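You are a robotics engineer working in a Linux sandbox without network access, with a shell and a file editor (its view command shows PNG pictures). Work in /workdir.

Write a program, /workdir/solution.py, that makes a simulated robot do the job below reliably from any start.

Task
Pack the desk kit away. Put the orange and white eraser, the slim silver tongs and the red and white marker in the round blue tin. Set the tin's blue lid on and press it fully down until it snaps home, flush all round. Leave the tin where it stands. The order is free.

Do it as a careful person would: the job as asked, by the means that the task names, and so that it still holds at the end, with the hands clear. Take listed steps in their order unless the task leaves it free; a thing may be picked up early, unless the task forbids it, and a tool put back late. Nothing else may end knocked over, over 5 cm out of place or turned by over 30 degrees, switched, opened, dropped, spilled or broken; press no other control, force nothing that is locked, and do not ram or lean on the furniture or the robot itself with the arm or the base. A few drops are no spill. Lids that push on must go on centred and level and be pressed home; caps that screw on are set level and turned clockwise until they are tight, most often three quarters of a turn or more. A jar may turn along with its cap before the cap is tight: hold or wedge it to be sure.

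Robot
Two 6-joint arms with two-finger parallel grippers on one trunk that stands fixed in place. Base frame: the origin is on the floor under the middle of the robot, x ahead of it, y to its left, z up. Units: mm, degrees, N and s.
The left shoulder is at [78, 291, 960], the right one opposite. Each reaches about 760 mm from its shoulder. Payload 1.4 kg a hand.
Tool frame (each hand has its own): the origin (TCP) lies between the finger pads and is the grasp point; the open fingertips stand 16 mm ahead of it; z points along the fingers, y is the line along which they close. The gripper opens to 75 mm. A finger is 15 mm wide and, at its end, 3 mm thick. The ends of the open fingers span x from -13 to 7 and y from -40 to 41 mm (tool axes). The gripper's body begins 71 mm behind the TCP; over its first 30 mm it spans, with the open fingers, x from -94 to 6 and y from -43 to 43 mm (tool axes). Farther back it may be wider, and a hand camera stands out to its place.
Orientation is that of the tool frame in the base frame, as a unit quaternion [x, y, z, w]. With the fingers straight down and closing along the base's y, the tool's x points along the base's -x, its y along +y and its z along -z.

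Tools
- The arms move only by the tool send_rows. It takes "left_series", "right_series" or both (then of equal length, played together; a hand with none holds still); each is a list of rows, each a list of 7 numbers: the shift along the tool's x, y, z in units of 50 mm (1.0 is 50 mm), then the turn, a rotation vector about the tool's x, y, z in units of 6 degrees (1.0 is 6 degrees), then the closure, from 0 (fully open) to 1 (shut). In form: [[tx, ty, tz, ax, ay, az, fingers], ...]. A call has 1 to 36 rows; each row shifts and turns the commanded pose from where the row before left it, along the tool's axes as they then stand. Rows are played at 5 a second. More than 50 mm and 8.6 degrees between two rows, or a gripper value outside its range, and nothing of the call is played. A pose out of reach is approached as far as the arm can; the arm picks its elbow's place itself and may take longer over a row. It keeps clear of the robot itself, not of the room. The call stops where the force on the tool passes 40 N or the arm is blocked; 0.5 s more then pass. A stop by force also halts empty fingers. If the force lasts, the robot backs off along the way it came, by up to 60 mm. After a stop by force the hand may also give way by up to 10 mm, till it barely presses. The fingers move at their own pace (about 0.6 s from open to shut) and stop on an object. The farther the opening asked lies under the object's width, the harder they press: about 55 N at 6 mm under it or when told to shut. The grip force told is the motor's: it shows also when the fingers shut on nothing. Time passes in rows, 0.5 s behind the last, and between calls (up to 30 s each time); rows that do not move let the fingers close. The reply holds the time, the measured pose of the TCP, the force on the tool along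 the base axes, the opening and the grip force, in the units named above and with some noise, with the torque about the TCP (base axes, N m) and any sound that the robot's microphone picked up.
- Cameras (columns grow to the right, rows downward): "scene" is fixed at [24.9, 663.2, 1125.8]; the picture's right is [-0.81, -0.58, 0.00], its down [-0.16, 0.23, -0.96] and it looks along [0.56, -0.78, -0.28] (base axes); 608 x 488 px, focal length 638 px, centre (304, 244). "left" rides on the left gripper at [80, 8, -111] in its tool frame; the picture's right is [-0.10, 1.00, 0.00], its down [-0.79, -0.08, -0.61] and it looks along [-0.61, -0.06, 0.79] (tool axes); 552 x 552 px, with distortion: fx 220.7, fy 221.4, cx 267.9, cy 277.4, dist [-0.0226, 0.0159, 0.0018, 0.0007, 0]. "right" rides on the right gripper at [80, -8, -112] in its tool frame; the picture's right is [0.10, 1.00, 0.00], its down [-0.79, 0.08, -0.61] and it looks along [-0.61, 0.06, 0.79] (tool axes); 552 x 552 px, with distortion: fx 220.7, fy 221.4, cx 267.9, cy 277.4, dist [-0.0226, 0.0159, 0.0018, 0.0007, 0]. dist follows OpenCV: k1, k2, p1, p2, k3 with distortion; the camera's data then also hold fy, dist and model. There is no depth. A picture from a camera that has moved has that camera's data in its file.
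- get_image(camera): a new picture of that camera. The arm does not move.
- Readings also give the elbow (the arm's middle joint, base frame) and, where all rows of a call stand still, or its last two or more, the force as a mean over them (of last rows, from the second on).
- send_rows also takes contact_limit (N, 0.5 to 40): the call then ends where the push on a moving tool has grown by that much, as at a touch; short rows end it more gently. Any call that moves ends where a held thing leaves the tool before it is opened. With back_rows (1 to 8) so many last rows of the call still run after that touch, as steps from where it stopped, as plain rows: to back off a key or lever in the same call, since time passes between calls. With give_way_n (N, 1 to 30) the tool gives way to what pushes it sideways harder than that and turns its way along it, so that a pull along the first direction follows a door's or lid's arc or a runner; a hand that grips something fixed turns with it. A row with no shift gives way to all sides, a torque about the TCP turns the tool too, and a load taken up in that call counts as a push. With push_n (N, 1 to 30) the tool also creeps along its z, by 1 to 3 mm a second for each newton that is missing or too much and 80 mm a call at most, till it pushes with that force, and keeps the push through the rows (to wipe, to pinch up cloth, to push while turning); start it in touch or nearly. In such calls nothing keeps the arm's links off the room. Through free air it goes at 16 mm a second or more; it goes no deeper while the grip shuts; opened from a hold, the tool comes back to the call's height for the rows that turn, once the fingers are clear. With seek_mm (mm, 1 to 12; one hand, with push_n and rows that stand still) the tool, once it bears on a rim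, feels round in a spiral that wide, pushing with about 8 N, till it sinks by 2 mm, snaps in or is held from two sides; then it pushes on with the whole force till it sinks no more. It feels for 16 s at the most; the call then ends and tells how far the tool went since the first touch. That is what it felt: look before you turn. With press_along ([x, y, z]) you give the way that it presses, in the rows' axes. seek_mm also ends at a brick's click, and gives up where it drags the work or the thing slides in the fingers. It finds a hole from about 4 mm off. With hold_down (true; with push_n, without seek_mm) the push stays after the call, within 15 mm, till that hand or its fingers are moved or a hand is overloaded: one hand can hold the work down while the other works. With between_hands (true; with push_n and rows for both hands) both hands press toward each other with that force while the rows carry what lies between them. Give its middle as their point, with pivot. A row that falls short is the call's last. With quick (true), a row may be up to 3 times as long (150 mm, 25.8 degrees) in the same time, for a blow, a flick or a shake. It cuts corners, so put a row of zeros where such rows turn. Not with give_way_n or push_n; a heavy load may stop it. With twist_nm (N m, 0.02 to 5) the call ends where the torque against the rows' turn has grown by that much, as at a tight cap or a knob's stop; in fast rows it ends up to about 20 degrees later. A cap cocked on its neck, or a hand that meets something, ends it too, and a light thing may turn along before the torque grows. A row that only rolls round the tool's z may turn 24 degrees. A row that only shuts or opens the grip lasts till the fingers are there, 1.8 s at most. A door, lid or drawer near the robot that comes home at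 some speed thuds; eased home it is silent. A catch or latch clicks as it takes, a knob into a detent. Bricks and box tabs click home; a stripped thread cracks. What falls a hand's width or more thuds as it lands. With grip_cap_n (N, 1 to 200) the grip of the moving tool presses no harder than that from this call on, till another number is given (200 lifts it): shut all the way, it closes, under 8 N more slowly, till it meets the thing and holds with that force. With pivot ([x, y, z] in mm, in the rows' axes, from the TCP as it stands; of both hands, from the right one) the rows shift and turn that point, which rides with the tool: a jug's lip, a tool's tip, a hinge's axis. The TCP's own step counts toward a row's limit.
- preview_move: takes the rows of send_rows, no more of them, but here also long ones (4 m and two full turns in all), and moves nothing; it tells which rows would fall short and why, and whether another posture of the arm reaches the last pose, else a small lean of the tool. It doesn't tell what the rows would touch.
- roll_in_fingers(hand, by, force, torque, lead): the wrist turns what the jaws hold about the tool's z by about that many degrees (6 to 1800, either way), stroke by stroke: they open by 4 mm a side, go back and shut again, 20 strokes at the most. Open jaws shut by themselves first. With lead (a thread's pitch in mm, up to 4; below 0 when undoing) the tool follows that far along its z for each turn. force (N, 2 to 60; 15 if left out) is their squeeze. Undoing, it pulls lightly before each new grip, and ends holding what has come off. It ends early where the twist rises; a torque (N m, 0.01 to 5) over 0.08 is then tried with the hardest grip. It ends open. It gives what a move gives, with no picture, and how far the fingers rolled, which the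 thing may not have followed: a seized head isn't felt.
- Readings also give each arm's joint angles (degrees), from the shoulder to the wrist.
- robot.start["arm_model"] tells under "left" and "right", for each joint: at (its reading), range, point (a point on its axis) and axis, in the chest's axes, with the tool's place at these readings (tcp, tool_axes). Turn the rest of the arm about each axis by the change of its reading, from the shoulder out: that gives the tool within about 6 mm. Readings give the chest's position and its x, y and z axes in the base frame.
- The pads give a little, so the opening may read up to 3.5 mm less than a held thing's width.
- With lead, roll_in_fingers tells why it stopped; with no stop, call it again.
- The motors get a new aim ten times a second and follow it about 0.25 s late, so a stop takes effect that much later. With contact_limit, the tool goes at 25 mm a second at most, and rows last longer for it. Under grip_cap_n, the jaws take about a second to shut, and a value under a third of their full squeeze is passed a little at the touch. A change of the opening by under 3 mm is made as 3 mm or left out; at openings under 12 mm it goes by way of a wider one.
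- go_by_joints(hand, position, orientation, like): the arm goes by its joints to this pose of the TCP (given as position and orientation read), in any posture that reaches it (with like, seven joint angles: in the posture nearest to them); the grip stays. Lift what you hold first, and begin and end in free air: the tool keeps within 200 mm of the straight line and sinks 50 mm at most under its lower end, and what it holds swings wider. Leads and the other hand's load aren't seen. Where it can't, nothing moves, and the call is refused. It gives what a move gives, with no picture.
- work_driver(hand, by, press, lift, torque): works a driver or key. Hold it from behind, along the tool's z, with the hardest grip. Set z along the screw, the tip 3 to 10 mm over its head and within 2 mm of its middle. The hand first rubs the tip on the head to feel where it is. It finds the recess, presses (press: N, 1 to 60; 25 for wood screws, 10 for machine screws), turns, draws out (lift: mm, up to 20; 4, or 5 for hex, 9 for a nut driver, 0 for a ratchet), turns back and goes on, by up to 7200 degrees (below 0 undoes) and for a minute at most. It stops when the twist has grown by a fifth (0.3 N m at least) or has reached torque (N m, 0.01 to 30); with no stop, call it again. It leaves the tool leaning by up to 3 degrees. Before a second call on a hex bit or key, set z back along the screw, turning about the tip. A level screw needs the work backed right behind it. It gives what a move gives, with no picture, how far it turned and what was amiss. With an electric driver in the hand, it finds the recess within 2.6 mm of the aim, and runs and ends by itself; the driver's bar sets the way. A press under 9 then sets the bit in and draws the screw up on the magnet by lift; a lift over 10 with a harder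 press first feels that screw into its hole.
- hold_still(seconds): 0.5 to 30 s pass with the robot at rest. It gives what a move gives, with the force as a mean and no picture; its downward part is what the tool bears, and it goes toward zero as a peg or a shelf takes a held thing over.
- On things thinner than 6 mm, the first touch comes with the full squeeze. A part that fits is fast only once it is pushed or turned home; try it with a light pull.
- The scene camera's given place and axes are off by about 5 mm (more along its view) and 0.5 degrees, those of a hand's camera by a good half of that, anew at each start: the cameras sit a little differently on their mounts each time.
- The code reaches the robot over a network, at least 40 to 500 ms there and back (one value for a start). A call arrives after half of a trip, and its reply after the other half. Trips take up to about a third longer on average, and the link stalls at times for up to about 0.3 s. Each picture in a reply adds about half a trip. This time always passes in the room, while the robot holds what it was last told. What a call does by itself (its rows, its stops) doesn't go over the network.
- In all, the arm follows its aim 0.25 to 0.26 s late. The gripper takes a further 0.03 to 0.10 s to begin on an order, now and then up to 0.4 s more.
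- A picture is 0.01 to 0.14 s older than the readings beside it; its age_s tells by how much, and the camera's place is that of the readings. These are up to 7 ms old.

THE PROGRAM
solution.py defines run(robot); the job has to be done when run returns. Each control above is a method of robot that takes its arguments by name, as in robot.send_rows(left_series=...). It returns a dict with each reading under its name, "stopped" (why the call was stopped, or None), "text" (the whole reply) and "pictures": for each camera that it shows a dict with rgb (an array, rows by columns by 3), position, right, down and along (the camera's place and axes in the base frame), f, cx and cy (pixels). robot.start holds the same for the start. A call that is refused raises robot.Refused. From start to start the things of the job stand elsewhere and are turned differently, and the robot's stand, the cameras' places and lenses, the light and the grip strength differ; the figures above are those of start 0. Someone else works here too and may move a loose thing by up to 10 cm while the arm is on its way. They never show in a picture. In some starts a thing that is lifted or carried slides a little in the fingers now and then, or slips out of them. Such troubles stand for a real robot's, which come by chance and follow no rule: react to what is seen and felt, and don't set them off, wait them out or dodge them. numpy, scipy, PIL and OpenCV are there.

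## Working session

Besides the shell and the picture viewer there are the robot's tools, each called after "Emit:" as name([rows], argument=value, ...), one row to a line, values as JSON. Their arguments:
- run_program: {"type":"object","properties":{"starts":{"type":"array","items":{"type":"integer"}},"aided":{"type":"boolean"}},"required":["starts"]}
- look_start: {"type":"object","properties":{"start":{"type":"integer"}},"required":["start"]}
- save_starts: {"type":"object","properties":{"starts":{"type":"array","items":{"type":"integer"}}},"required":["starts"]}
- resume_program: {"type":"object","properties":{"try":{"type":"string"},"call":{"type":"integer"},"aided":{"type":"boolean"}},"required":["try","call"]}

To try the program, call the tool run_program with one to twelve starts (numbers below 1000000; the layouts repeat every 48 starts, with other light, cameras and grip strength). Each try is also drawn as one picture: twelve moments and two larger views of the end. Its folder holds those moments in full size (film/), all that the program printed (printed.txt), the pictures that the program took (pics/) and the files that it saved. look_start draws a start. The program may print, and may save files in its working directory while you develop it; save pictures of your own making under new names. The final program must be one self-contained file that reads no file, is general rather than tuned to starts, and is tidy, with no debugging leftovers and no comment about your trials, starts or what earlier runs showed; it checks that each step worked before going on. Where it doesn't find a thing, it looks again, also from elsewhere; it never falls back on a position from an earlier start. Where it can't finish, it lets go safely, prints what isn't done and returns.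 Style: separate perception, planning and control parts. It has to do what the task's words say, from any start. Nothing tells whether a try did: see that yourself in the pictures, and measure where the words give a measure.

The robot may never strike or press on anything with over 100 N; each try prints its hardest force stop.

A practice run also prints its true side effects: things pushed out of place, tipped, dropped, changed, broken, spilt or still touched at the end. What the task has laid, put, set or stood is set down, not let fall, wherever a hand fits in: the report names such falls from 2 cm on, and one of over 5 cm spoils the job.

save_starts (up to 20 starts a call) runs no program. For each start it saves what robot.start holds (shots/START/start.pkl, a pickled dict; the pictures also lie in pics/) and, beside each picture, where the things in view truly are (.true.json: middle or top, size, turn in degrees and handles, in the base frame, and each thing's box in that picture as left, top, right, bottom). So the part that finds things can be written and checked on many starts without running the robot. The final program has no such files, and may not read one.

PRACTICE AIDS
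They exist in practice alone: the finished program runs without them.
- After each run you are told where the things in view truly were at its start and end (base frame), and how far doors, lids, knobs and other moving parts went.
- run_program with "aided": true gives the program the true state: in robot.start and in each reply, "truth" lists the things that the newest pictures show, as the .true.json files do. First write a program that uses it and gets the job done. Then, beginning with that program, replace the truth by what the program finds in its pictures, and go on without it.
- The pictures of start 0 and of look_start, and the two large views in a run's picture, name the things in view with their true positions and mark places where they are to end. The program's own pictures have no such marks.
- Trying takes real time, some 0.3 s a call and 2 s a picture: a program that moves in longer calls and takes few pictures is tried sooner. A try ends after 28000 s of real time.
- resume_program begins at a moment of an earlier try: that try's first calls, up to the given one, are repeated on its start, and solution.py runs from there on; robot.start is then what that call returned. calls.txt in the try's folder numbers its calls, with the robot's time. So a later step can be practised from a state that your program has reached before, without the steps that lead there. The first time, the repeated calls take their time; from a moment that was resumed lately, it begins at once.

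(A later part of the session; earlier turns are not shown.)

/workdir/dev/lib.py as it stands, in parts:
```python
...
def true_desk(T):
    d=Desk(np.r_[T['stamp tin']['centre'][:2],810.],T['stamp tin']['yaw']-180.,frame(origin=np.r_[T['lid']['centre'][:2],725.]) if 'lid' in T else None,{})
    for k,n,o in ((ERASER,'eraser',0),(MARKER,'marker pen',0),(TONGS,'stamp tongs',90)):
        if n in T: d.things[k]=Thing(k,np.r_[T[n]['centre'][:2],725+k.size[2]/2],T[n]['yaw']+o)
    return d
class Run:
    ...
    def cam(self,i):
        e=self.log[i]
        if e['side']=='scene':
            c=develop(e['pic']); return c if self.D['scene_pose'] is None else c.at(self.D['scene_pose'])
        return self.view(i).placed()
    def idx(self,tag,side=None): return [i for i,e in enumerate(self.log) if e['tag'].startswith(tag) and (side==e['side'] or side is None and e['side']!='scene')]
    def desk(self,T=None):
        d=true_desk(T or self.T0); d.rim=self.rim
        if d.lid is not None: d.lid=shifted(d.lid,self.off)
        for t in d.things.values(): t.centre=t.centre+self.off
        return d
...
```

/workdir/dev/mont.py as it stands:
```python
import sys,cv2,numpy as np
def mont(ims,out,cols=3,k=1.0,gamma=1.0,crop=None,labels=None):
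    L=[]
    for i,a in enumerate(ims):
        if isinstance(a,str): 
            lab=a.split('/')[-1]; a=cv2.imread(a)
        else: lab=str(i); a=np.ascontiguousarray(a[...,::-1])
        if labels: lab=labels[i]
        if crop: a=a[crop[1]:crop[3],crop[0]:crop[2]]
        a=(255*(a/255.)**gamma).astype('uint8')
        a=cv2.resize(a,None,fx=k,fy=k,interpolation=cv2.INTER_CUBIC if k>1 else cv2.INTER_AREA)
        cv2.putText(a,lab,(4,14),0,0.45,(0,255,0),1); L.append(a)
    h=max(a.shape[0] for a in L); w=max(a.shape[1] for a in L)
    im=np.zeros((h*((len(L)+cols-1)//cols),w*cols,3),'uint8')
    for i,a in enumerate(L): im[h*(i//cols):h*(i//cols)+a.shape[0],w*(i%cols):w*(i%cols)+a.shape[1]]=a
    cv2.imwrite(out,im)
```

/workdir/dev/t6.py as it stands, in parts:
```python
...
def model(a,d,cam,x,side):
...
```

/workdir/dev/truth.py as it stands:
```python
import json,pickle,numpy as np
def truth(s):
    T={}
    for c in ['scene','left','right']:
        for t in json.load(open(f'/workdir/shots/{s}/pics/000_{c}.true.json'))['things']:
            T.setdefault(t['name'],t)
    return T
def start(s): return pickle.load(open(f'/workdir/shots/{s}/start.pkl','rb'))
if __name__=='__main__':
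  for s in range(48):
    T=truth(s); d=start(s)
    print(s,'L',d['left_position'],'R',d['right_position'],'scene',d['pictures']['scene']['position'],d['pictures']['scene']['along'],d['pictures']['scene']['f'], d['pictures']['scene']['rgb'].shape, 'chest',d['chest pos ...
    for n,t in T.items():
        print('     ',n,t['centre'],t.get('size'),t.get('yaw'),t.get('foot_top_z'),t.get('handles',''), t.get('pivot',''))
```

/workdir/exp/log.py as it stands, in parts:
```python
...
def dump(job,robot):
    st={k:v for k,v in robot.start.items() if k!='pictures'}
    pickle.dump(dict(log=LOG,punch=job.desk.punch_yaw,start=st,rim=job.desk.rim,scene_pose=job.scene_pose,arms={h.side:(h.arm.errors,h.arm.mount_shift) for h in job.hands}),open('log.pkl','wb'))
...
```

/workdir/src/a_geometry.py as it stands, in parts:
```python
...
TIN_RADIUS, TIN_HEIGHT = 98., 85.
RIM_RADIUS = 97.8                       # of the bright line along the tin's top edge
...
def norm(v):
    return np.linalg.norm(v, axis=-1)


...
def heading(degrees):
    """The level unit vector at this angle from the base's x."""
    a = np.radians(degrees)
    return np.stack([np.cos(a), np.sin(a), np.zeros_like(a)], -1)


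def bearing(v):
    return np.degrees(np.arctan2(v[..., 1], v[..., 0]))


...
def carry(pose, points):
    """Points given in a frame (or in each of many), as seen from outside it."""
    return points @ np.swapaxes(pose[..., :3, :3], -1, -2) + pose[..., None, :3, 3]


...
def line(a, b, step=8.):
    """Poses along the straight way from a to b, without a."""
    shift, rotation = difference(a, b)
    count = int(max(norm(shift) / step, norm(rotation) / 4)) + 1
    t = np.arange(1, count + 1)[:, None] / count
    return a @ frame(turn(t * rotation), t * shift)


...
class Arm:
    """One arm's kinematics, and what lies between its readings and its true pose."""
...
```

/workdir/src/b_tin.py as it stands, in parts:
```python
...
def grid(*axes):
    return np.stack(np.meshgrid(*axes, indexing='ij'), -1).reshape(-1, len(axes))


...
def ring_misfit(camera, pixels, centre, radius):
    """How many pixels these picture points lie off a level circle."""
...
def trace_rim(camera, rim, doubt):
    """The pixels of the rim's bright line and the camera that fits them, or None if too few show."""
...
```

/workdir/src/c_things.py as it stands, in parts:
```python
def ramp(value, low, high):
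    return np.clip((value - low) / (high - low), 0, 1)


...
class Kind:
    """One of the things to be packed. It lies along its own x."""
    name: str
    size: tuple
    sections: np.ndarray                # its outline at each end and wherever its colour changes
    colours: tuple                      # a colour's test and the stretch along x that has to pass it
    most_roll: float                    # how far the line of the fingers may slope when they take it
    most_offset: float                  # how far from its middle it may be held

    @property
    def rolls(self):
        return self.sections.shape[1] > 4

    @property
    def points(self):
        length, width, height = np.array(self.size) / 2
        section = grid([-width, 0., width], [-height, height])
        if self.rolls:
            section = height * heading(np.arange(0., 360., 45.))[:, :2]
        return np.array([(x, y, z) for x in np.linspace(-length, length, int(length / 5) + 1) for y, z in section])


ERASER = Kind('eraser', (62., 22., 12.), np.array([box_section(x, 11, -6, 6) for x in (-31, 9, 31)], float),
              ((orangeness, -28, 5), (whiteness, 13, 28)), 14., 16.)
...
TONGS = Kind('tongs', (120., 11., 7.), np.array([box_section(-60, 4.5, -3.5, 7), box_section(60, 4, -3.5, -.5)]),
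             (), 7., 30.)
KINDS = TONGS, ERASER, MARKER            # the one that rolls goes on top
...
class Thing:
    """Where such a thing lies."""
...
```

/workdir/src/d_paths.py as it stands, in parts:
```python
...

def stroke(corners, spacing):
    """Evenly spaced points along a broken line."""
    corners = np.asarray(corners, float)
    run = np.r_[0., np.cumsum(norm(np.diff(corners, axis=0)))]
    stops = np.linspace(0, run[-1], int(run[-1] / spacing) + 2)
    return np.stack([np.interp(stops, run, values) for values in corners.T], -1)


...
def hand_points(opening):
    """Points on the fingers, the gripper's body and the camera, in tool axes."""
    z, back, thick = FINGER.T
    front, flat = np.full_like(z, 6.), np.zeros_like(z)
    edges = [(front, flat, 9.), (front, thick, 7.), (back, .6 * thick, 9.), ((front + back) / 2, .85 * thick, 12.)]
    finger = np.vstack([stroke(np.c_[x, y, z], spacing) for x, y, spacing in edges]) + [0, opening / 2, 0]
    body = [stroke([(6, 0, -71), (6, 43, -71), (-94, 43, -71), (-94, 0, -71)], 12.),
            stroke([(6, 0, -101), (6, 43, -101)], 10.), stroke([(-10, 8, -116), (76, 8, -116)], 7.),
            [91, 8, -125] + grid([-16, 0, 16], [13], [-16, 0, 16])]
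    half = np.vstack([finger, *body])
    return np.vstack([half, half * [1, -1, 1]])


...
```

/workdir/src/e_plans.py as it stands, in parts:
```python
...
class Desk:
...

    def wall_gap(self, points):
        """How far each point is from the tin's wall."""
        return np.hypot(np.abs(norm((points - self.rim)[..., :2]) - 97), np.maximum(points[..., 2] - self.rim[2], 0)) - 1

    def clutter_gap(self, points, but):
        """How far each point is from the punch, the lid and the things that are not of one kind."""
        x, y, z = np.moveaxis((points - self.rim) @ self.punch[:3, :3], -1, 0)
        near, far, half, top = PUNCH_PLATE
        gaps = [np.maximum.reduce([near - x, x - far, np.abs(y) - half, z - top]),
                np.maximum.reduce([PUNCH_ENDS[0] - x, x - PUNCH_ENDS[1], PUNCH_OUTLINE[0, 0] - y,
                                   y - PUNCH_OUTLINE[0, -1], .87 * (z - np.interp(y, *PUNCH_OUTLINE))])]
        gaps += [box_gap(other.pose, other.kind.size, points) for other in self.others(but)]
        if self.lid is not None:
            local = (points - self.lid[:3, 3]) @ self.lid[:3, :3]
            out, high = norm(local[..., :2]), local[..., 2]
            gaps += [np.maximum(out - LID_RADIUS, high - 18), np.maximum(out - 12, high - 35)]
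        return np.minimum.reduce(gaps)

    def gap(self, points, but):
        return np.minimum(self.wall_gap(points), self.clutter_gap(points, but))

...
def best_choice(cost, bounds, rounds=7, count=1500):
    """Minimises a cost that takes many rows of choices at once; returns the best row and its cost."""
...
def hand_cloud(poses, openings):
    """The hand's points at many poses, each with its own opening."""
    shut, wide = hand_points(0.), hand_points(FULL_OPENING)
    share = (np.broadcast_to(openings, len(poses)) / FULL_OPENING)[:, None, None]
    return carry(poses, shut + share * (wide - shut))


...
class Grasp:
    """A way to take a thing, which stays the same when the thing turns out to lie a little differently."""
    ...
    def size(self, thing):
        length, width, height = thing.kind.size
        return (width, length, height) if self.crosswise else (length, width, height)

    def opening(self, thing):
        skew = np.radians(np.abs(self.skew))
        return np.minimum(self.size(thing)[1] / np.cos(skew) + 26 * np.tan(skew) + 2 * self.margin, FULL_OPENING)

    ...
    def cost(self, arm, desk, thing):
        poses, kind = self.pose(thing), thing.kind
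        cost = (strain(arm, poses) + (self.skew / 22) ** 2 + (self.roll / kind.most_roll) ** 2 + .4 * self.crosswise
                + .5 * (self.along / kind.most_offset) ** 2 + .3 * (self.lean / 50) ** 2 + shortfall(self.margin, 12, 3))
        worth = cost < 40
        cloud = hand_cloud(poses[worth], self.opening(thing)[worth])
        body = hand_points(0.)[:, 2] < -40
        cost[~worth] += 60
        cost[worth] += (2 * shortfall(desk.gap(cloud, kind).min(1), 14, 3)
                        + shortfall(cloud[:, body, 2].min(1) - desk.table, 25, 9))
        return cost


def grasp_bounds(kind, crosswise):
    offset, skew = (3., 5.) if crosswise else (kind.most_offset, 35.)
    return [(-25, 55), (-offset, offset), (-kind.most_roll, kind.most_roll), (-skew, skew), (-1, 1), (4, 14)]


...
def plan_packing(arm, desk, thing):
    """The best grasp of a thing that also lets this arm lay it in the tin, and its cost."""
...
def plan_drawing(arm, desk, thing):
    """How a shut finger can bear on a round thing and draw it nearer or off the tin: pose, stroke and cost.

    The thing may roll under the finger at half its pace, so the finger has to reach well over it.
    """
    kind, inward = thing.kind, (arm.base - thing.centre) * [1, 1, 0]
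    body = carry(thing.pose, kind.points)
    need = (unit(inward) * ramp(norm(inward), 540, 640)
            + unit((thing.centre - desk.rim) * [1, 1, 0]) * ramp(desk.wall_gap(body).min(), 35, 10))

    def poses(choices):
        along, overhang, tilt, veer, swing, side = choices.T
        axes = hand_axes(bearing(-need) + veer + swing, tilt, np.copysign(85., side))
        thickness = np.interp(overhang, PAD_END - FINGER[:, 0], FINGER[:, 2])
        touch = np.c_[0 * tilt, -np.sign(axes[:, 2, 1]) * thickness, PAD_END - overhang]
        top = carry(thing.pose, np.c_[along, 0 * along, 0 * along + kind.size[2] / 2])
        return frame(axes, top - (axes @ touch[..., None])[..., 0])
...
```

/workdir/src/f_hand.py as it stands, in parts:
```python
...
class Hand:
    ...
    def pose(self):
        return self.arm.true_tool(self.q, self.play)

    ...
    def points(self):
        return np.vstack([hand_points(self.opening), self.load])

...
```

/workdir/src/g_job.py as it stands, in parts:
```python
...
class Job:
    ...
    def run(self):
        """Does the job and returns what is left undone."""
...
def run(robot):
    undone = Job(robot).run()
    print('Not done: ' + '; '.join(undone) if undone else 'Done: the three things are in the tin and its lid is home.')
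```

Emit:
run_program(starts=[240,241,242,243,244,247,248,249], aided=true)

```text
start 240: the program ran to its end; ended at 424 s after 301 calls; force stops 0; side effects: none; picture: runs/029_start240/film.png
truly, at the start (base frame, mm): eraser middle [448.0, -50.0, 731.0], turned 104.0 degrees; stamp tin middle [605.0, -50.0, 767.0], turned 180.0 degrees; stamp tongs middle [445.0, 165.0, 726.0], turned 86.0 degrees; marker pen middle [590.0, 200.0, 734.0], turned -67.0 degrees; lid middle [555.0, -290.0, 742.0], turned 180.0 degrees; stamp tongs leg middle [455.0, 164.0, 731.0], turned to -0.0 degrees (shut 0.0, open 4.0); hole punch lever middle [625.0, -40.0, 787.0], turned to -0.0 degrees (shut 0.0, open 16.0); hole punch middle [625.0, -50.0, 748.0], turned 180.0 degrees
truly, at the end (base frame, mm): eraser middle [604.0, -129.0, 740.0], turned 1.0 degrees; stamp tin middle [605.0, -50.0, 767.0], turned 180.0 degrees; stamp tongs middle [596.0, -105.0, 734.0], turned 175.0 degrees; marker pen middle [609.0, -109.0, 750.0], turned 6.0 degrees; lid middle [605.0, -50.0, 814.0], turned -157.0 degrees
truly, parts that move: stamp tongs leg turns from 0 (shut) to 4 (open) degrees: -0 at the start, -0 to 2 on the way, -0 at the end; hole punch lever turns from 0 (shut) to 16 (open) degrees: -0 at the start, -0 to -0 on the way, -0 at the end
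tongs: it slipped out of the fingers
eraser: it slipped out of the fingers
marker: it slipped out of the fingers
lid: it slipped out of the fingers
undone []

start 241: the program ran to its end; ended at 475 s after 331 calls; force stops 0; side effects: eraser was dropped, not set down; eraser was let fall 12 cm into its place; picture: runs/029_start241/film.png
truly, at the start (base frame, mm): eraser middle [436.0, -134.0, 731.0], turned -95.0 degrees; stamp tin middle [570.0, -87.0, 767.0], turned 180.0 degrees; stamp tongs middle [433.0, 49.0, 726.0], turned -16.0 degrees; marker pen middle [628.0, 227.0, 734.0], turned -8.0 degrees; lid middle [520.0, -327.0, 742.0], turned 180.0 degrees; stamp tongs leg middle [430.0, 39.0, 731.0], turned to -0.0 degrees (shut 0.0, open 4.0); hole punch lever middle [590.0, -77.0, 787.0], turned to -0.0 degrees (shut 0.0, open 16.0); hole punch middle [590.0, -87.0, 748.0], turned 180.0 degrees
truly, at the end (base frame, mm): eraser middle [604.0, -160.0, 740.0], turned -154.0 degrees; stamp tin middle [570.0, -87.0, 767.0], turned 180.0 degrees; stamp tongs middle [579.0, -124.0, 772.0], turned -93.0 degrees; marker pen middle [570.0, -143.0, 754.0], turned 0.0 degrees; lid middle [570.0, -87.0, 813.0], turned -153.0 degrees; stamp tongs leg middle [589.0, -125.0, 768.0], turned to -0.0 degrees (shut 0.0, open 4.0)
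truly, parts that move: stamp tongs leg turns from 0 (shut) to 4 (open) degrees: -0 at the start, -0 to 3.3 on the way, -0 at the end; hole punch lever turns from 0 (shut) to 16 (open) degrees: -0 at the start, -0 to -0 on the way, -0 at the end
tongs: it slipped out of the fingers
eraser: it slipped out of the fingers
marker: it slipped out of the fingers
lid: it slipped out of the fingers
undone []

start 242: the program ran to its end; ended at 437 s after 299 calls; force stops 0; side effects: eraser was dropped, not set down; eraser was let fall 11 cm into its place; picture: runs/029_start242/film.png
truly, at the start (base frame, mm): eraser middle [428.0, -22.0, 731.0], turned 123.0 degrees; stamp tin middle [570.0, 25.0, 767.0], turned 180.0 degrees; stamp tongs middle [474.0, 175.0, 726.0], turned 69.0 degrees; marker pen middle [652.0, 208.0, 734.0], turned 8.0 degrees; lid middle [520.0, -215.0, 742.0], turned -180.0 degrees; stamp tongs leg middle [484.0, 171.0, 731.0], turned to -0.0 degrees (shut 0.0, open 4.0); hole punch lever middle [590.0, 35.0, 787.0], turned to -0.0 degrees (shut 0.0, open 16.0); hole punch middle [590.0, 25.0, 748.0], turned 180.0 degrees
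truly, at the end (base frame, mm): stamp tin middle [570.0, 25.0, 767.0], turned -180.0 degrees; lid middle [570.0, 25.0, 814.0], turned -161.0 degrees
truly, parts that move: stamp tongs leg turns from 0 (shut) to 4 (open) degrees: -0 at the start, -0 to 0.6 on the way, -0 at the end; hole punch lever turns from 0 (shut) to 16 (open) degrees: -0 at the start, -0 to -0 on the way, -0 at the end
tongs: it slipped out of the fingers
tongs: it slipped out of the fingers
eraser: it slipped out of the fingers
marker: it slipped out of the fingers
lid: it slipped out of the fingers
undone []

start 243: the program ran to its end; ended at 535 s after 335 calls; force stops 0; side effects: stamp tongs was dropped, not set down; stamp tongs was let fall 9 cm into its place; picture: runs/029_start243/film.png
truly, at the start (base frame, mm): eraser middle [471.0, -76.0, 731.0], turned 83.0 degrees; stamp tin middle [620.0, -90.0, 767.0], turned 180.0 degrees; stamp tongs middle [601.0, 61.0, 726.0], turned -111.0 degrees; marker pen middle [645.0, 186.0, 734.0], turned -47.0 degrees; lid middle [570.0, -330.0, 742.0], turned 180.0 degrees; hole punch lever middle [640.0, -80.0, 787.0], turned to -0.0 degrees (shut 0.0, open 16.0); stamp tongs leg middle [591.0, 64.0, 731.0], turned to -0.0 degrees (shut 0.0, open 4.0); hole punch middle [640.0, -90.0, 748.0], turned 180.0 degrees
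truly, at the end (base frame, mm): eraser middle [643.0, -156.0, 743.0], turned -4.0 degrees; stamp tin middle [620.0, -90.0, 767.0], turned 180.0 degrees; marker pen middle [608.0, -147.0, 761.0], turned -10.0 degrees; lid middle [620.0, -90.0, 814.0], turned -163.0 degrees
truly, parts that move: hole punch lever turns from 0 (shut) to 16 (open) degrees: -0 at the start, -0 to -0 on the way, -0 at the end; stamp tongs leg turns from 0 (shut) to 4 (open) degrees: -0 at the start, -0 to 0.6 on the way, 0.6 at the end
tongs: it slipped out of the fingers
eraser: it slipped out of the fingers
marker: it slipped out of the fingers
lid: it slipped out of the fingers
undone []

start 244: the program ran to its end; ended at 478 s after 310 calls; force stops 0; side effects: stamp tongs was dropped, not set down; stamp tongs was let fall 6 cm into its place; picture: runs/029_start244/film.png
truly, at the start (base frame, mm): eraser middle [423.0, -54.0, 731.0], turned -41.0 degrees; stamp tin middle [570.0, 15.0, 767.0], turned 180.0 degrees; stamp tongs middle [490.0, 180.0, 726.0], turned 42.0 degrees; marker pen middle [675.0, 179.0, 734.0], turned -157.0 degrees; lid middle [520.0, -225.0, 742.0], turned 180.0 degrees; stamp tongs leg middle [497.0, 172.0, 731.0], turned to -0.0 degrees (shut 0.0, open 4.0); hole punch lever middle [590.0, 25.0, 787.0], turned to -0.0 degrees (shut 0.0, open 16.0); hole punch middle [590.0, 15.0, 748.0], turned 180.0 degrees
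truly, at the end (base frame, mm): stamp tin middle [570.0, 15.0, 767.0], turned 180.0 degrees; lid middle [570.0, 15.0, 814.0], turned -164.0 degrees
truly, parts that move: stamp tongs leg turns from 0 (shut) to 4 (open) degrees: -0 at the start, -0 to 4 on the way, 1 at the end; hole punch lever turns from 0 (shut) to 16 (open) degrees: -0 at the start, -0 to -0 on the way, -0 at the end
tongs: it slipped out of the fingers
eraser: it slipped out of the fingers
marker: it slipped out of the fingers
lid: it slipped out of the fingers
undone []

start 247: the program ran to its end; ended at 432 s after 287 calls; force stops 0; side effects: eraser was dropped, not set down; eraser was let fall 8 cm into its place; picture: runs/029_start247/film.png
truly, at the start (base frame, mm): eraser middle [485.0, -76.0, 731.0], turned -92.0 degrees; stamp tin middle [620.0, -74.0, 767.0], turned 180.0 degrees; stamp tongs middle [512.0, 116.0, 726.0], turned -158.0 degrees; marker pen middle [638.0, 186.0, 734.0], turned -169.0 degrees; lid middle [570.0, -314.0, 742.0], turned 180.0 degrees; stamp tongs leg middle [508.0, 125.0, 731.0], turned to -0.0 degrees (shut 0.0, open 4.0); hole punch lever middle [640.0, -64.0, 787.0], turned to -0.0 degrees (shut 0.0, open 16.0); hole punch middle [640.0, -74.0, 748.0], turned 180.0 degrees
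truly, at the end (base frame, mm): eraser middle [595.0, -149.0, 740.0], turned -18.0 degrees; stamp tin middle [620.0, -74.0, 767.0], turned 180.0 degrees; stamp tongs middle [569.0, -100.0, 757.0], turned 39.0 degrees; marker pen middle [615.0, -134.0, 750.0], turned 174.0 degrees; lid middle [620.0, -74.0, 814.0], turned -156.0 degrees
truly, parts that move: stamp tongs leg turns from 0 (shut) to 4 (open) degrees: -0 at the start, -0 to 1 on the way, 0 at the end; hole punch lever turns from 0 (shut) to 16 (open) degrees: -0 at the start, -0 to -0 on the way, -0 at the end
tongs: it slipped out of the fingers
eraser: it slipped out of the fingers
marker: it slipped out of the fingers
lid: it slipped out of the fingers
undone []

start 248: the program ran to its end; ended at 623 s after 346 calls; force stops 0; side effects: eraser was dropped, not set down; stamp tongs was dropped, not set down; eraser was let fall 11 cm into its place; stamp tongs was let fall 10 cm into its place; picture: runs/029_start248/film.png
truly, at the start (base frame, mm): eraser middle [437.0, -114.0, 731.0], turned 66.0 degrees; stamp tin middle [570.0, -82.0, 767.0], turned 180.0 degrees; stamp tongs middle [482.0, 176.0, 726.0], turned -83.0 degrees; marker pen middle [570.0, 218.0, 734.0], turned 85.0 degrees; lid middle [520.0, -322.0, 742.0], turned 180.0 degrees; stamp tongs leg middle [472.0, 174.0, 731.0], turned to -0.0 degrees (shut 0.0, open 4.0); hole punch lever middle [590.0, -72.0, 787.0], turned to -0.0 degrees (shut 0.0, open 16.0); hole punch middle [590.0, -82.0, 748.0], turned 180.0 degrees
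truly, at the end (base frame, mm): eraser middle [508.0, -103.0, 756.0], turned 0.0 degrees; stamp tin middle [570.0, -82.0, 767.0], turned 180.0 degrees; stamp tongs middle [570.0, -41.0, 746.0], turned -98.0 degrees; marker pen middle [575.0, -119.0, 776.0], turned 178.0 degrees; lid middle [570.0, -82.0, 813.0], turned -147.0 degrees
truly, parts that move: stamp tongs leg turns from 0 (shut) to 4 (open) degrees: -0 at the start, -0 to 0.1 on the way, -0 at the end; hole punch lever turns from 0 (shut) to 16 (open) degrees: -0 at the start, -0 to -0 on the way, -0 at the end
tongs: the fingers did not close on it
tongs: it slipped out of the fingers
eraser: it slipped out of the fingers
marker: it slipped out of the fingers
lid: it slipped out of the fingers
undone []

start 249: the program ran to its end; ended at 1198 s after 680 calls; force stops 0; side effects: none; picture: runs/029_start249/film.png
truly, at the start (base frame, mm): eraser middle [431.0, -77.0, 731.0], turned 92.0 degrees; stamp tin middle [570.0, -82.0, 767.0], turned 180.0 degrees; stamp tongs middle [615.0, 56.0, 726.0], turned -74.0 degrees; marker pen middle [522.0, 250.0, 734.0], turned -143.0 degrees; lid middle [520.0, -322.0, 742.0], turned 180.0 degrees; hole punch lever middle [590.0, -72.0, 787.0], turned to -0.0 degrees (shut 0.0, open 16.0); hole punch middle [590.0, -82.0, 748.0], turned 180.0 degrees; stamp tongs leg middle [605.0, 53.0, 731.0], turned to -0.0 degrees (shut 0.0, open 4.0)
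truly, at the end (base frame, mm): eraser middle [502.0, -93.0, 741.0], turned -171.0 degrees; stamp tin middle [516.0, -171.0, 776.0], turned 169.0 degrees; stamp tongs middle [611.0, 29.0, 726.0], turned -90.0 degrees; marker pen middle [507.0, -228.0, 760.0], turned 172.0 degrees; lid middle [504.0, -330.0, 742.0], turned 180.0 degrees; hole punch lever middle [536.0, -158.0, 795.0], turned to -0.0 degrees (shut 0.0, open 16.0); hole punch middle [533.0, -172.0, 757.0], turned 167.0 degrees
truly, parts that move: hole punch lever turns from 0 (shut) to 16 (open) degrees: -0 at the start, -0 to -0 on the way, -0 at the end; stamp tongs leg turns from 0 (shut) to 4 (open) degrees: -0 at the start, -0 to 3.4 on the way, -0 at the end
tongs: the fingers did not close on it
tongs: it slipped out of the fingers
tongs: the fingers did not close on it
tongs: the right hand did not get to its place
tongs: the fingers did not close on it
eraser: it slipped out of the fingers
marker: it slipped out of the fingers
marker: it slipped out of the fingers
lid: it slipped out of the fingers
lid: it is not to be seen
lid: it is not to be seen
lid: it is not to be seen
lid: it is not to be seen
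lid: it is not to be seen
undone ['lid not home']
```

```bash
cd /workdir && cat > dev/log.sh <<'E'
#!/bin/bash
# log.sh run from to  (line numbers of the filtered log)
grep -v "  fit\| aim \| lower \| areas" /workdir/runs/$1/log.txt | sed 's/np.float64//g; s/array//g; s/crosswise=//; s/=(\[/=/g; s/\]),/,/g; s/(the readings are from after the stop); the commanded pose is now the measured one//; s/; the commanded pose is now the measured one//; s/true-model(out,left,up) //' | cut -c1-${4:-170} | sed -n "${2:-1},${3:-40}p"
E
chmod +x dev/log.sh; dev/log.sh 029_start249 6 62
```

```text
[118 #76] plan left 2.69 Grasp(False, lean=42.2, along=30., roll=-3.8, skew=-21.7, side=-1., margin=9.5]))
[118 #76] plan right 7.19 Grasp(False, lean=46.3, along=-30., roll=-6.7, skew=-17.1, side=-0.5, margin=4.]))
[128 #80] recheck 0.77 ((0.65), ([0.7, 1.1, (0.0)) ((0.65), ([0.7, 1.1, (0.1))
[128 #80]    truth hover: true-prior [-0.3  0.8] true-seen [-1.2 -0.1]
[135 #84] down [-2.4  0.4  1.6]
[138 #86] shut 0.0 [-8.3  3.3 -5.4]
[138 #86] TROUBLE tongs the fingers did not close on it [-570.1   84.3 -809.3]
[154 #96] locate tongs 0.86 [616.9  60.1 727.8]
[154 #96] plan left 1.27 Grasp(False, lean=42.8, along=8.4, roll=-1.8, skew=-12.8, side=-0.9, margin=9.7]))
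[163 #100] recheck 0.77 ((0.66), ([1. , 1.5, (-0.4)) ((0.66), ([1. , 1.5, (-0.4))
[163 #100]    truth hover: true-prior [-0.7  1.6] true-seen [-1.8  0.2]
[169 #103] down [-1.9  0.5  2.3]
[172 #105] shut 7.0 [-2.3 -0.2  2.4]
[176 #108]    truth held tongs [-1.3 -1.9  3.8] tilt 6 model tilt 0.76 z [770.0, 775.0]
[176 #108] release 0.37 air 0.0 [  4.3 -36.7 -31. ]
[181 #110] DROP tongs 9
[181 #110] TROUBLE tongs it slipped out of the fingers [ 47.3 126.4  66.2]
[194 #120] locate tongs 0.86 [611.7  25.7 727.8]
[194 #120] plan left 2.8 Grasp(False, lean=36.1, along=-26.2, roll=-2.6, skew=9.6, side=-0.9, margin=13.8]))
[194 #120] plan right 3.01 Grasp(False, lean=40.9, along=-24.5, roll=-2.4, skew=9.6, side=-0.2, margin=13.7]))
[205 #124] recheck 0.77 ((0.72), ([0.5, 1.9, (0.2)) ((0.72), ([0.6, 1.9, (0.2))
[205 #124]    truth hover: true-prior [-0.7  1. ] true-seen [-1.1 -0.9]
[214 #129] down [-0.8  2.  -8.4]
[217 #130] down [-1.1  2.  -8. ]
[220 #132] shut 35.9 [-4.7  8.5 -8.1]
[220 #132] TROUBLE tongs the fingers did not close on it [-570.1   84.3 -809.3]
[235 #142] locate tongs 0.85 [612.2  27.1 727.8]
[235 #142] plan left 3.56 Grasp(False, lean=40., along=-30., roll=1.4, skew=8.1, side=-0.9, margin=14.]))
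[235 #142] plan right 2.95 Grasp(False, lean=40.7, along=-29.4, roll=-0.7, skew=10.1, side=-1., margin=14.]))
[254 #148] recheck 0.47 ((0.74), ([-3.2, -0. , (0.4)) ((0.74), ([-3.2, -0. , (0.4))
[254 #148]    truth hover: true-prior [-19.1  -1.6] true-seen [-15.9  -1.6]
[258 #149] TROUBLE tongs the right hand did not get to its place [-570.1   84.3 -809.3]
[281 #161] locate tongs 0.85 [613.1  27.7 727.8]
[281 #161] plan left 3.02 Grasp(False, lean=32.2, along=-30., roll=0.9, skew=7.6, side=-0.4, margin=13.8]))
[281 #161] plan right 3.37 Grasp(False, lean=37.5, along=-30., roll=2.6, skew=7.9, side=-0.5, margin=14.]))
[292 #165] recheck 0.77 ((0.75), ([-0.9, -0.9, (1.3)) ((0.75), ([-0.8, -0.8, (1.3))
[292 #165]    truth hover: true-prior [-21.   -1.6] true-seen [-20.3  -0.7]
[297 #167] down [-1.   0.4 -4.1]
[300 #168] down [-2.5  1.6 -4.1]
[302 #170] shut 37.1 [-8.2  5.  -4.1]
[302 #170] TROUBLE tongs the fingers did not close on it [-570.1   84.3 -809.3]
[317 #180] locate tongs 0.85 [611.9  27.1 727.8]
[317 #180] plan left 3.3 Grasp(False, lean=41.4, along=-27.6, roll=-3.8, skew=12.7, side=-0.8, margin=14.]))
[317 #180] plan right 3.11 Grasp(False, lean=40., along=-27.6, roll=-0.6, skew=10., side=-0.8, margin=13.8]))
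[336 #186] recheck 0.24 ((0.71), ([-1.7,  2.3, (1.4))
[336 #186]    truth hover: true-prior [-22.9   2.2] true-seen [-21.2  -0.1]
[348 #192] down [ -5.4   2.  -23.1]
[351 #194] shut 6.6 [-11.6   6.4 -24.7]
[354 #197]    truth held tongs [  8.3  -3.6 -30.4] tilt 0 model tilt 2.92 z [725.0, 728.0]
[354 #197] release 0.06 air 0.0 [-11.5 -19.2 -27.1]
[372 #208]    truth set tongs [178.4 200.9 -47.2] tilt 0 model tilt 2.15 z [725.0, 728.0]
[396 #220]    seen in tin True
[396 #221] tin [ -40.3 -137.7    0. ]
[396 #221] plan right 0.29 Grasp(False, lean=12.9, along=-0.9, roll=2.1, skew=1.3, side=-0.9, margin=12.1]))
[414 #227] recheck 0.24 ((0.36), ([ 0.2, -0.9, (-0.2))
[414 #227]    truth hover: true-prior [-26.4  -9.5] true-seen None
[423 #233] locate eraser 0.87 [429.4 -79.8 730.3]
```

View /workdir/runs/029_start249/film.png

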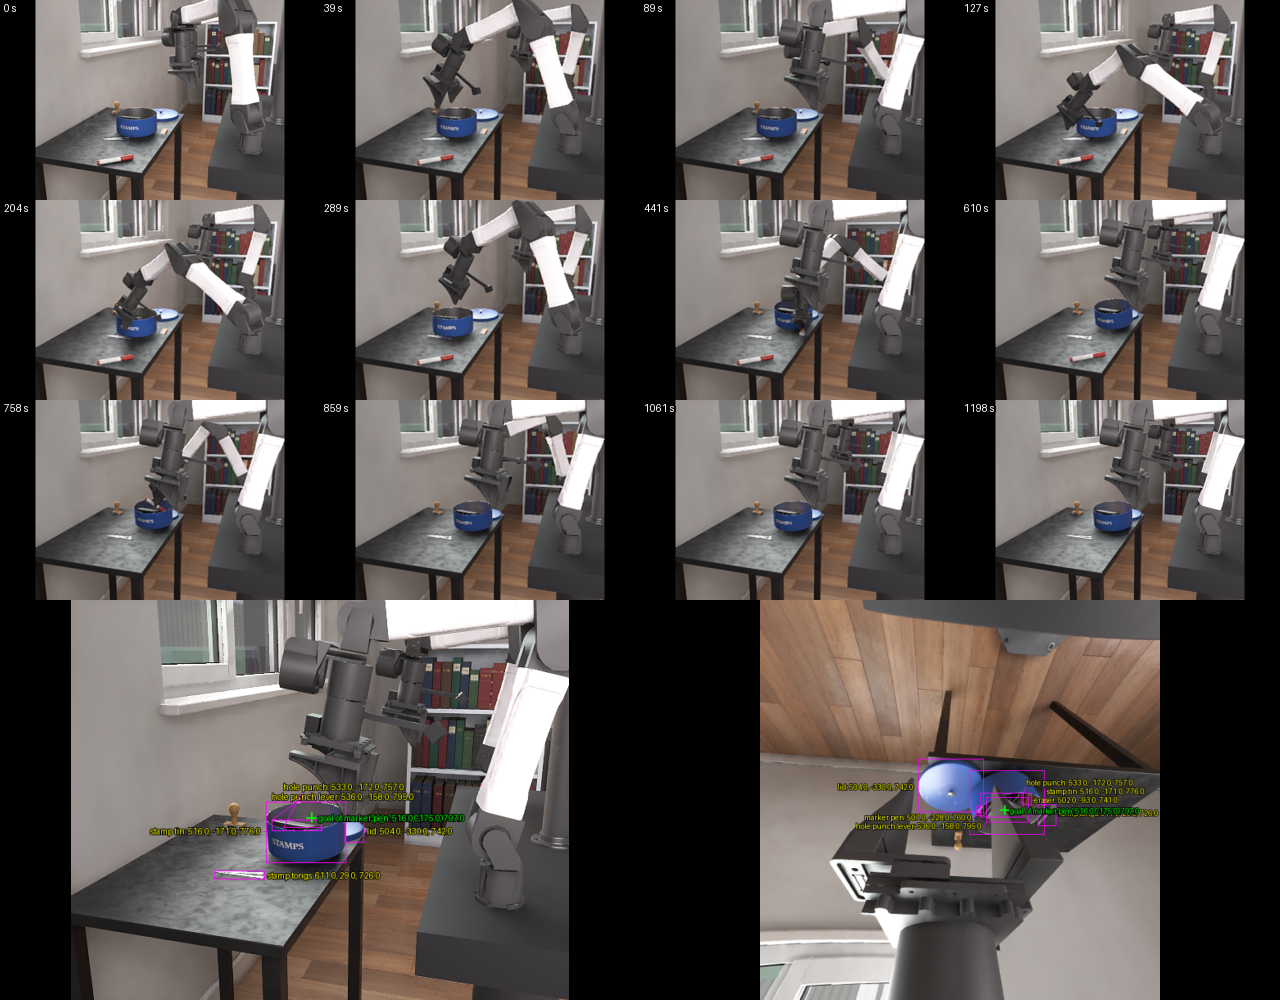

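```bash
cd /workdir && dev/log.sh 029_start248 6 14; grep -c "tin None" runs/02[6-9]*/log.txt | grep -v ":0"; cat dev/t84.py; cat > dev/t90.py <<'E'
from lib import *
def note(*a): pass
r=Run('029_start249'); d=r.desk(); a=r.arms['left']
for c,yaw in (((611.7,25.7,727.8),None),((615,54,727.8),16)):
    t=d.things[TONGS]; t.centre=np.array(c); t.yaw=yaw or 0
    g,cost=plan_packing(a,d,t); P=g.pose(t); cl=hand_cloud(P,g.opening(t))[0]
    ins=(norm((cl-d.rim)[:,:2])<97)&(cl[:,2]<d.rim[2])
    print(cost,g,'wall gap',d.wall_gap(cl).min(),'points inside tin',ins.sum(),hand_points(0.)[ins])
print(len(hand_points(0.)))
E
cd dev && python3 t90.py
```

```text
[128 #76] plan left 0.63 Grasp(False, lean=40.7, along=-17.5, roll=-1.6, skew=-0.9, side=-1., margin=10.1]))
[137 #80] recheck 0.77 ((0.72), ([1.8, 1.9, (-0.4)) ((0.72), ([1.9, 1.9, (-0.4))
[137 #80]    truth hover: true-prior [-0.5 -0.7] true-seen [-2.5 -2.4]
[144 #83] down [ 0.4 -0.7  1.6]
[147 #85] shut 0.0 [ 0.2 -6.5  2.3]
[147 #85] TROUBLE tongs the fingers did not close on it [-571.1   78.9 -811.4]
[164 #95] locate tongs 0.87 [460.1 269.8 729.9]
[164 #95] plan left 0.68 Grasp(False, lean=39.1, along=-17.2, roll=1.3, skew=1.6, side=-0.6, margin=11.]))
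[175 #99] recheck 0.72 ((0.64), ([ 1.1, -0.7, (-0.0)) ((0.64), ([ 0.4, -1.5, (-0.1))
runs/026_start161/log.txt:1
runs/026_start162/log.txt:2
runs/026_start163/log.txt:1
runs/026_start168/log.txt:4
runs/027_start162/log.txt:3
runs/028_start231/log.txt:1
runs/029_start248/log.txt:1
runs/029_start249/log.txt:3
from lib import *
from multiprocessing import Pool
def f(s):
    d=true_desk(truth(s)); out=f'{s:2d}'
    for k in KINDS:
        th=d.things[k]; t0=time.time(); res=[]
        for side in ('left','right'):
            a=Arm(start(s),side); g,c=plan_packing(a,d,th); res.append(c)
            if c<1.5: break
        out+=f' {k.name[0]} '+'/'.join(f'{c:.1f}' for c in res)
        if s==5: out+=f' ({time.time()-t0:.1f}s) {g}'
        del d.things[k]
    return out
if __name__=='__main__':
    with Pool(2) as p: print(' | '.join(p.map(f,range(48))))
1.9440992930749075 Grasp(crosswise=False, lean=array([43.4]), along=array([15.1]), roll=array([-0.7]), skew=array([1.4]), side=array([-0.7]), margin=array([14.])) wall gap 104.11243816666777 points inside tin 0 []
1.8881498110250805 Grasp(crosswise=False, lean=array([42.8]), along=array([5.]), roll=array([-0.5]), skew=array([-1.8]), side=array([-0.4]), margin=array([11.8])) wall gap 118.22286896537783 points inside tin 0 []
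194
```

```bash
cd /workdir/dev && sed -i 's/a=r.arms\[.left.\]$/a=r.arms["left"]; d.rim=np.array([570.1,-84.3,809.3]); d.things={TONGS:d.things[TONGS]}; d.lid=None/' t90.py && python3 t90.py
```

```text
4.270455894121299 Grasp(crosswise=False, lean=array([34.1]), along=array([-25.7]), roll=array([4.2]), skew=array([9.]), side=array([-0.5]), margin=array([11.8])) wall gap 3.40932214375448 points inside tin 48 [[  6.   -0.   18. ]
 [  6.   -0.    9.4]
 [  6.   -0.    0.8]
 [  6.   -0.   -7.8]
 [  6.   -0.  -16.4]
 [  6.   -0.  -25. ]
 [  6.   -0.  -33.6]
 [  6.   -0.  -42.2]
 [  6.   -0.  -50.8]
 [  6.   -0.  -59.4]
 [  6.   -0.  -68. ]
 [  6.   -3.5  18. ]
 [  6.   -4.5  11.1]
 [  6.   -5.9   4.3]
 [  6.   -7.6  -2.4]
 [  6.   -9.3  -9.2]
 [  6.  -11.3 -15.9]
 [  6.  -13.7 -22.4]
 [  6.  -16.8 -28.6]
 [  6.  -19.9 -34.8]
 [  6.  -23.  -41.1]
 [  6.  -25.8 -47.4]
 [  6.  -27.2 -54.1]
 [  6.  -27.6 -61.1]
 [  6.  -28.  -68. ]
 [ -6.   -2.1  18. ]
 [-11.   -2.7  10.9]
 [-16.4  -3.6   4.1]
 [-22.3  -4.5  -2.3]
 [-28.5  -5.5  -8.5]
 [-34.8  -6.5 -14.4]
 [-41.2  -7.6 -20.2]
 [-47.8  -9.2 -25.7]
 [-54.6 -10.8 -31. ]
 [-61.7 -12.2 -35.8]
 [  0.   -3.   18. ]
 [ -3.8  -4.4   7.4]
 [ -8.4  -6.6  -2.8]
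 [-13.5  -8.8 -12.8]
 [-18.9 -11.6 -22.4]
 [-24.6 -15.5 -31.4]
 [-31.1 -19.1 -40.1]
 [-39.6 -21.9 -47.1]
 [  6.  -11.6 -71. ]
 [  6.  -23.2 -71. ]
 [  6.  -34.9 -71. ]
 [  2.5 -43.  -71. ]
 [ -9.1 -43.  -71. ]]
2.6385683374985467 Grasp(crosswise=False, lean=array([42.7]), along=array([30.]), roll=array([-3.2]), skew=array([-19.4]), side=array([-0.9]), margin=array([7.5])) wall gap 10.194032010549392 points inside tin 0 []
194
```

```bash
cd /workdir && python3 - <<'E'
p='src/e_plans.py'; s=open(p).read()
old=s[s.index("    def wall_gap"):s.index("    def clutter_gap")]
new='''    def tin_gap(self, points):
        """How far each point is from the tin, taken as solid."""
        out, above = norm((points - self.rim)[..., :2]) - TIN_RADIUS, points[..., 2] - self.rim[2]
        return np.hypot(np.maximum(out, 0), np.maximum(above, 0)) + np.minimum(np.maximum(out, above), 0)

    def wall_gap(self, points):
        """How far each point is from the tin's wall."""
        return np.hypot(np.abs(norm((points - self.rim)[..., :2]) - 97), np.maximum(points[..., 2] - self.rim[2], 0)) - 1

'''
s=s.replace(old,new)
s=s.replace("return np.minimum(self.wall_gap(points), self.clutter_gap(points, but))","return np.minimum(self.tin_gap(points), self.clutter_gap(points, but))")
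s=s.replace("ramp(desk.wall_gap(body).min(), 35, 10)","ramp(desk.tin_gap(body).min(), 35, 10)")
open(p,'w').write(s)
p='src/d_paths.py'; s=open(p).read()
old=s[s.index("    edges = [(front, flat, 9.)"):s.index("    half = np.vstack")]
new='''    edges = [(front, flat), (front, thick), (back, .6 * thick), ((front + back) / 2, .85 * thick)]
    finger = np.vstack([stroke(np.c_[x, y, z]) for x, y in edges]) + [0, opening / 2, 0]
    body = [stroke([(6, 0, -71), (6, 43, -71), (-94, 43, -71), (-94, 0, -71)]),
            stroke([(6, 0, -101), (6, 43, -101)]), stroke([(-10, 8, -116), (76, 8, -116)]),
            [91, 8, -125] + grid([-16, 0, 16], [13], [-16, 0, 16])]
'''
s=s.replace(old,new)
s=s.replace('''def stroke(corners, spacing):
    """Evenly spaced points along a broken line."""''','''def stroke(corners):
    """Points along a broken line, so close together that the tin's wall cannot pass between them unnoticed."""''')
s=s.replace("int(run[-1] / spacing) + 2","int(run[-1] / 7.9) + 2")
open(p,'w').write(s)
E
cd dev && cat > t91.py <<'E'
from lib import *
from multiprocessing import Pool
def note(*a): pass
def scenario(i,kind):
    rng=np.random.default_rng(i); s=int(rng.integers(48)); d=true_desk(truth(s)); d.things={}
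    while True:
        way=rng.uniform(50,200); yaw=rng.uniform(0,360); gap=rng.uniform(0,35)
        if rng.random()<.4: yaw=way+bearing(d.rim)+90+rng.normal()*12; gap=rng.uniform(0,12)
        for r in np.arange(100,220,1.):
            t=Thing(kind,np.r_[(d.rim+r*heading(bearing(d.rim)+way))[:2],725+kind.size[2]/2],yaw)
            if d.tin_gap(carry(t.pose,kind.points)).min()>=gap: break
        if d.clutter_gap(carry(t.pose,kind.points),kind).min()>2: return s,d,t,way,gap,(yaw-way-bearing(d.rim))%180-90
def f(a):
    i,k=a; kind=KINDS[k]; s,d,t,way,gap,rel=scenario(i,kind); res=[]
    for side in ('left','right'):
        res.append(plan_packing(Arm(start(s),side),d,t)[1])
        if res[-1]<1.5: break
    return k,i,way,gap,rel,min(res)
if __name__=='__main__':
    print(len(hand_points(0.)))
    with Pool(2) as p: R=np.array(p.map(f,[(i,k) for k in range(3) for i in range(40)]))
    pickle.dump(R,open('/tmp/R91.pkl','wb'))
    for k in range(3):
        r=R[R[:,0]==k]; print(KINDS[k].name,'<1.5',(r[:,5]<1.5).sum(),'<3',(r[:,5]<3).sum(),'<40',(r[:,5]<40).sum(),'of',len(r))
        print('  infeasible (way,gap,rel):',[tuple(x[2:5].round().astype(int).tolist()) for x in r if x[5]>=40])
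E
time python3 t91.py
```

```text
220
tongs <1.5 12 <3 19 <40 36 of 40
  infeasible (way,gap,rel): [(90, 1, 18), (125, 1, -6), (146, 4, -1), (60, 17, -77)]
eraser <1.5 28 <3 33 <40 37 of 40
  infeasible (way,gap,rel): [(90, 1, 18), (86, 6, -3), (74, 7, 0)]
marker <1.5 14 <3 27 <40 38 of 40
  infeasible (way,gap,rel): [(90, 1, 18), (60, 17, -77)]
real	3m6.249s
user	5m35.753s
sys	0m21.422s
```

```bash
cd /workdir && python3 - <<'E'
p='src/e_plans.py'; s=open(p).read()
s=s.replace("offset, skew = (3., 5.) if crosswise else (kind.most_offset, 35.)","offset, skew = (3., 5.) if crosswise else (kind.size[0] / 2 - 9, 35.)")
s=s.replace("(self.along / kind.most_offset) ** 2","(self.along / kind.easy_offset) ** 2")
open(p,'w').write(s)
p='src/c_things.py'; s=open(p).read()
s=s.replace("    most_offset: float                  # how far from its middle it may be held","    easy_offset: float                  # how far from its middle it may well be held")
open(p,'w').write(s)
E
grep -n most_offset src/*.py; cd dev && cat > t92.py <<'E'
from t91 import *
def f(a):
    i,k=a; kind=KINDS[k]; s,d,t,way,gap,rel=scenario(i,kind); best=(99,99,99,0,0); only=99
    for side in ('left','right'):
        arm=Arm(start(s),side); g,c=plan_packing(arm,d,t)
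        if c<best[0]: best=(c,g.cost(arm,d,t)[0],d.gap(hand_cloud(g.pose(t),g.opening(t)),kind).min(),g.along[0],g.margin[0])
        for cw in (False,True)[:1+(kind is ERASER)]:
            only=min(only,best_choice(lambda c:Grasp(cw,*c.T).cost(arm,d,t),grasp_bounds(kind,cw),7,600)[1])
        if c<1.5: break
    return k,i,way,gap,rel,*best,only
if __name__=='__main__':
    with Pool(2) as p: R=np.array(p.map(f,[(i,k) for k in range(3) for i in range(40)]))
    for k in range(3):
        r=R[R[:,0]==k]; print(KINDS[k].name,'<1.5',(r[:,5]<1.5).sum(),'<3',(r[:,5]<3).sum(),'<40',(r[:,5]<40).sum(),'of',len(r))
        print('  i way gap rel | cost graspcost clearance along margin | only'); print(r[r[:,5]>=3.5][:,1:])
E
time python3 t92.py
```

```text
tongs <1.5 12 <3 21 <40 38 of 40
  i way gap rel | cost graspcost clearance along margin | only
[[  0.   90.5   0.6  18.3  99.   99.   99.    0.    0.   99. ]
 [  2.   94.8   3.2 -67.7   5.7   3.1  56.6 -30.1  13.3   3.1]
 [  3.   85.5   5.7  -2.6   3.8   3.5   6.6 -51.    7.8   3.3]
 [  5.  171.2   4.9   1.3   3.8   3.7   8.2 -51.    4.7   2.7]
 [ 11.  124.9   0.8  -6.3   3.8   3.7   8.7 -51.    4.1   3. ]
 [ 17.   74.1   7.3   0.2   4.8   3.8   8.7 -47.5   5.    3.7]
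 [ 23.  146.2   4.   -1.2   4.1   4.    6.5 -51.    6.8   3.5]
 [ 24.  110.8  17.7  14.1   4.    3.9   7.2 -51.    5.7   3.8]
 [ 25.   50.   11.9  11.1   4.5   4.4   7.3 -51.    4.5   4.4]
 [ 26.   85.2  25.   29.2   3.7   2.8   9.3 -17.3   5.3   2.6]
 [ 29.  125.9   4.7  -2.7   3.7   3.6   8.6 -48.9   6.1   3.5]
 [ 31.   60.2  16.5 -77.2  99.   99.   99.    0.    0.   99. ]
 [ 35.  118.8   5.4   0.    4.2   4.    5.9 -51.    7.4   3.9]
 [ 37.  149.3  11.8   6.3   3.6   3.3  10.  -42.3   6.6   2.8]
 [ 39.  130.9  10.7   4.1   3.8   3.6   8.  -51.    7.4   2.2]]
eraser <1.5 28 <3 33 <40 38 of 40
  i way gap rel | cost graspcost clearance along margin | only
[[  0.   90.5   0.6  18.3  99.   99.   99.    0.    0.   99. ]
 [  2.   94.8   3.2 -67.7   6.4   3.4  13.5  -8.5  13.2   3.2]
 [  3.   85.5   5.7  -2.6   5.5   4.6   3.  -22.    4.    4.6]
 [ 17.   74.1   7.3   0.2  99.   99.   99.    0.    0.    5.9]
 [ 25.   50.   11.9  11.1   4.    3.7   4.1  -9.2   4.    3.5]
 [ 26.   85.2  25.   29.2   4.5   3.3   9.    5.1  10.2   2.8]
 [ 31.   60.2  16.5 -77.2   6.5   5.3   3.4  -1.4   4.3   5. ]]
marker <1.5 13 <3 32 <40 38 of 40
  i way gap rel | cost graspcost clearance along margin | only
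[[  0.   90.5   0.6  18.3  99.   99.   99.    0.    0.   99. ]
 [  2.   94.8   3.2 -67.7   7.7   2.1  65.5 -28.6   7.4   1.7]
 [ 17.   74.1   7.3   0.2   5.5   2.2   9.8 -56.2   8.    1.9]
 [ 31.   60.2  16.5 -77.2  70.   67.9   3.7  35.3  10.2  67.5]]
real	3m33.943s
user	6m25.288s
sys	0m22.291s
```

```bash
cd /workdir/dev && cat > t93.py <<'E'
from lib import *
from multiprocessing import Pool
def note(*a): pass
def rim_in2(camera, rim, deg):
    traced = trace_rim(camera, rim, deg)
    if traced:
        return least_squares(lambda s: ring_misfit(camera, traced[0], rim + [*s, 0], RIM_RADIUS), np.zeros(2)).x
def f(p):
    r=Run(p); out=[]; t0=time.time(); rng=np.random.default_rng(0)
    for i in r.idx('inside')[:8]:
        sh=np.r_[rng.uniform(-25,25,2),0]
        s=rim_in2(r.cam(i),r.rim+sh,12.); out.append('  -  ' if s is None else '%5.1f'%norm(s+sh[:2]))
    return r.name+' '+' '.join(out)+' scene %s'%(r.D['scene_pose'] is not None)+' %.1fs'%((time.time()-t0)/8)
if __name__=='__main__':
    with Pool(2) as p: print('\n'.join(p.map(f,sorted(glob.glob('/workdir/runs/028*')+glob.glob('/workdir/runs/026*')))))
E
time python3 t93.py
```

```text
026_start160   1.0   1.9   1.6   1.9   0.9   1.8   1.1   1.9 scene True 0.5s
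026_start161   1.6   1.2   2.0   1.2   2.1   0.7   2.2   1.3 scene True 0.5s
026_start162   0.8   0.8   0.9   0.9   0.6   0.7   0.7   0.4 scene False 0.5s
026_start163   1.2   0.7   1.4   0.8   1.0   0.7   1.6   0.7 scene True 0.5s
026_start164   0.8   1.6   2.1   1.6   1.5   1.6   1.9   2.1 scene True 0.5s
026_start165   2.1   1.3   2.2   1.0   1.6   1.4   2.1   1.4 scene True 0.5s
026_start166   0.4   0.6   1.3   0.4   0.4   0.7   0.8   0.7 scene True 0.5s
026_start167   1.2   1.2   1.6   1.1   1.4   1.2   1.8   1.1 scene True 0.5s
026_start168   0.5   0.9   0.9   1.0   0.8   1.1   0.9   1.2 scene True 0.4s
026_start169   0.7   0.6   1.0   0.8   0.8   0.9   0.9   0.7 scene True 0.4s
026_start170   0.6   0.6   1.1   1.0   1.0   1.1   1.0   0.8 scene True 0.5s
026_start171   0.7   1.2   1.0   1.2   0.9   1.0   1.0   1.4 scene True 0.5s
028_start220   1.1   0.8   1.2   0.8   1.0   1.2   1.1   1.2 scene True 0.5s
028_start221   2.6   0.9   2.2   1.1   2.3   0.8   2.6   0.6 scene True 0.5s
028_start222   0.2   0.4   0.8   0.7   0.4   1.0   1.0   1.0 scene True 0.4s
028_start223   2.2   0.4   2.6   0.7   2.4   0.8   2.0   0.8 scene True 0.5s
028_start224   0.5   0.5   0.7   0.6   0.2   0.7   0.6   0.6 scene True 0.5s
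028_start225   0.8   0.7   0.6   0.9   0.5   1.0   0.6   0.6 scene True 0.5s
028_start226   1.7   1.0   1.6   1.0   1.3   1.1   1.2   1.2 scene True 0.5s
028_start229   0.2   1.0   0.9   1.0   0.2   1.0   0.4   1.3 scene True 0.5s
028_start230   0.9   0.9   1.7   1.0   0.9   0.9   1.2   1.2 scene True 0.5s
028_start231   1.6   0.8   1.7   1.1   1.7   0.8   1.8   0.8 scene True 0.5s
028_start234   0.9   0.9   0.7   1.0   0.2   0.9   1.0   1.1 scene True 0.5s
028_start236   1.4   0.9   1.5   1.3   1.5   1.2 scene True 0.3s
real	0m46.593s
user	1m27.374s
sys	0m3.700s
```

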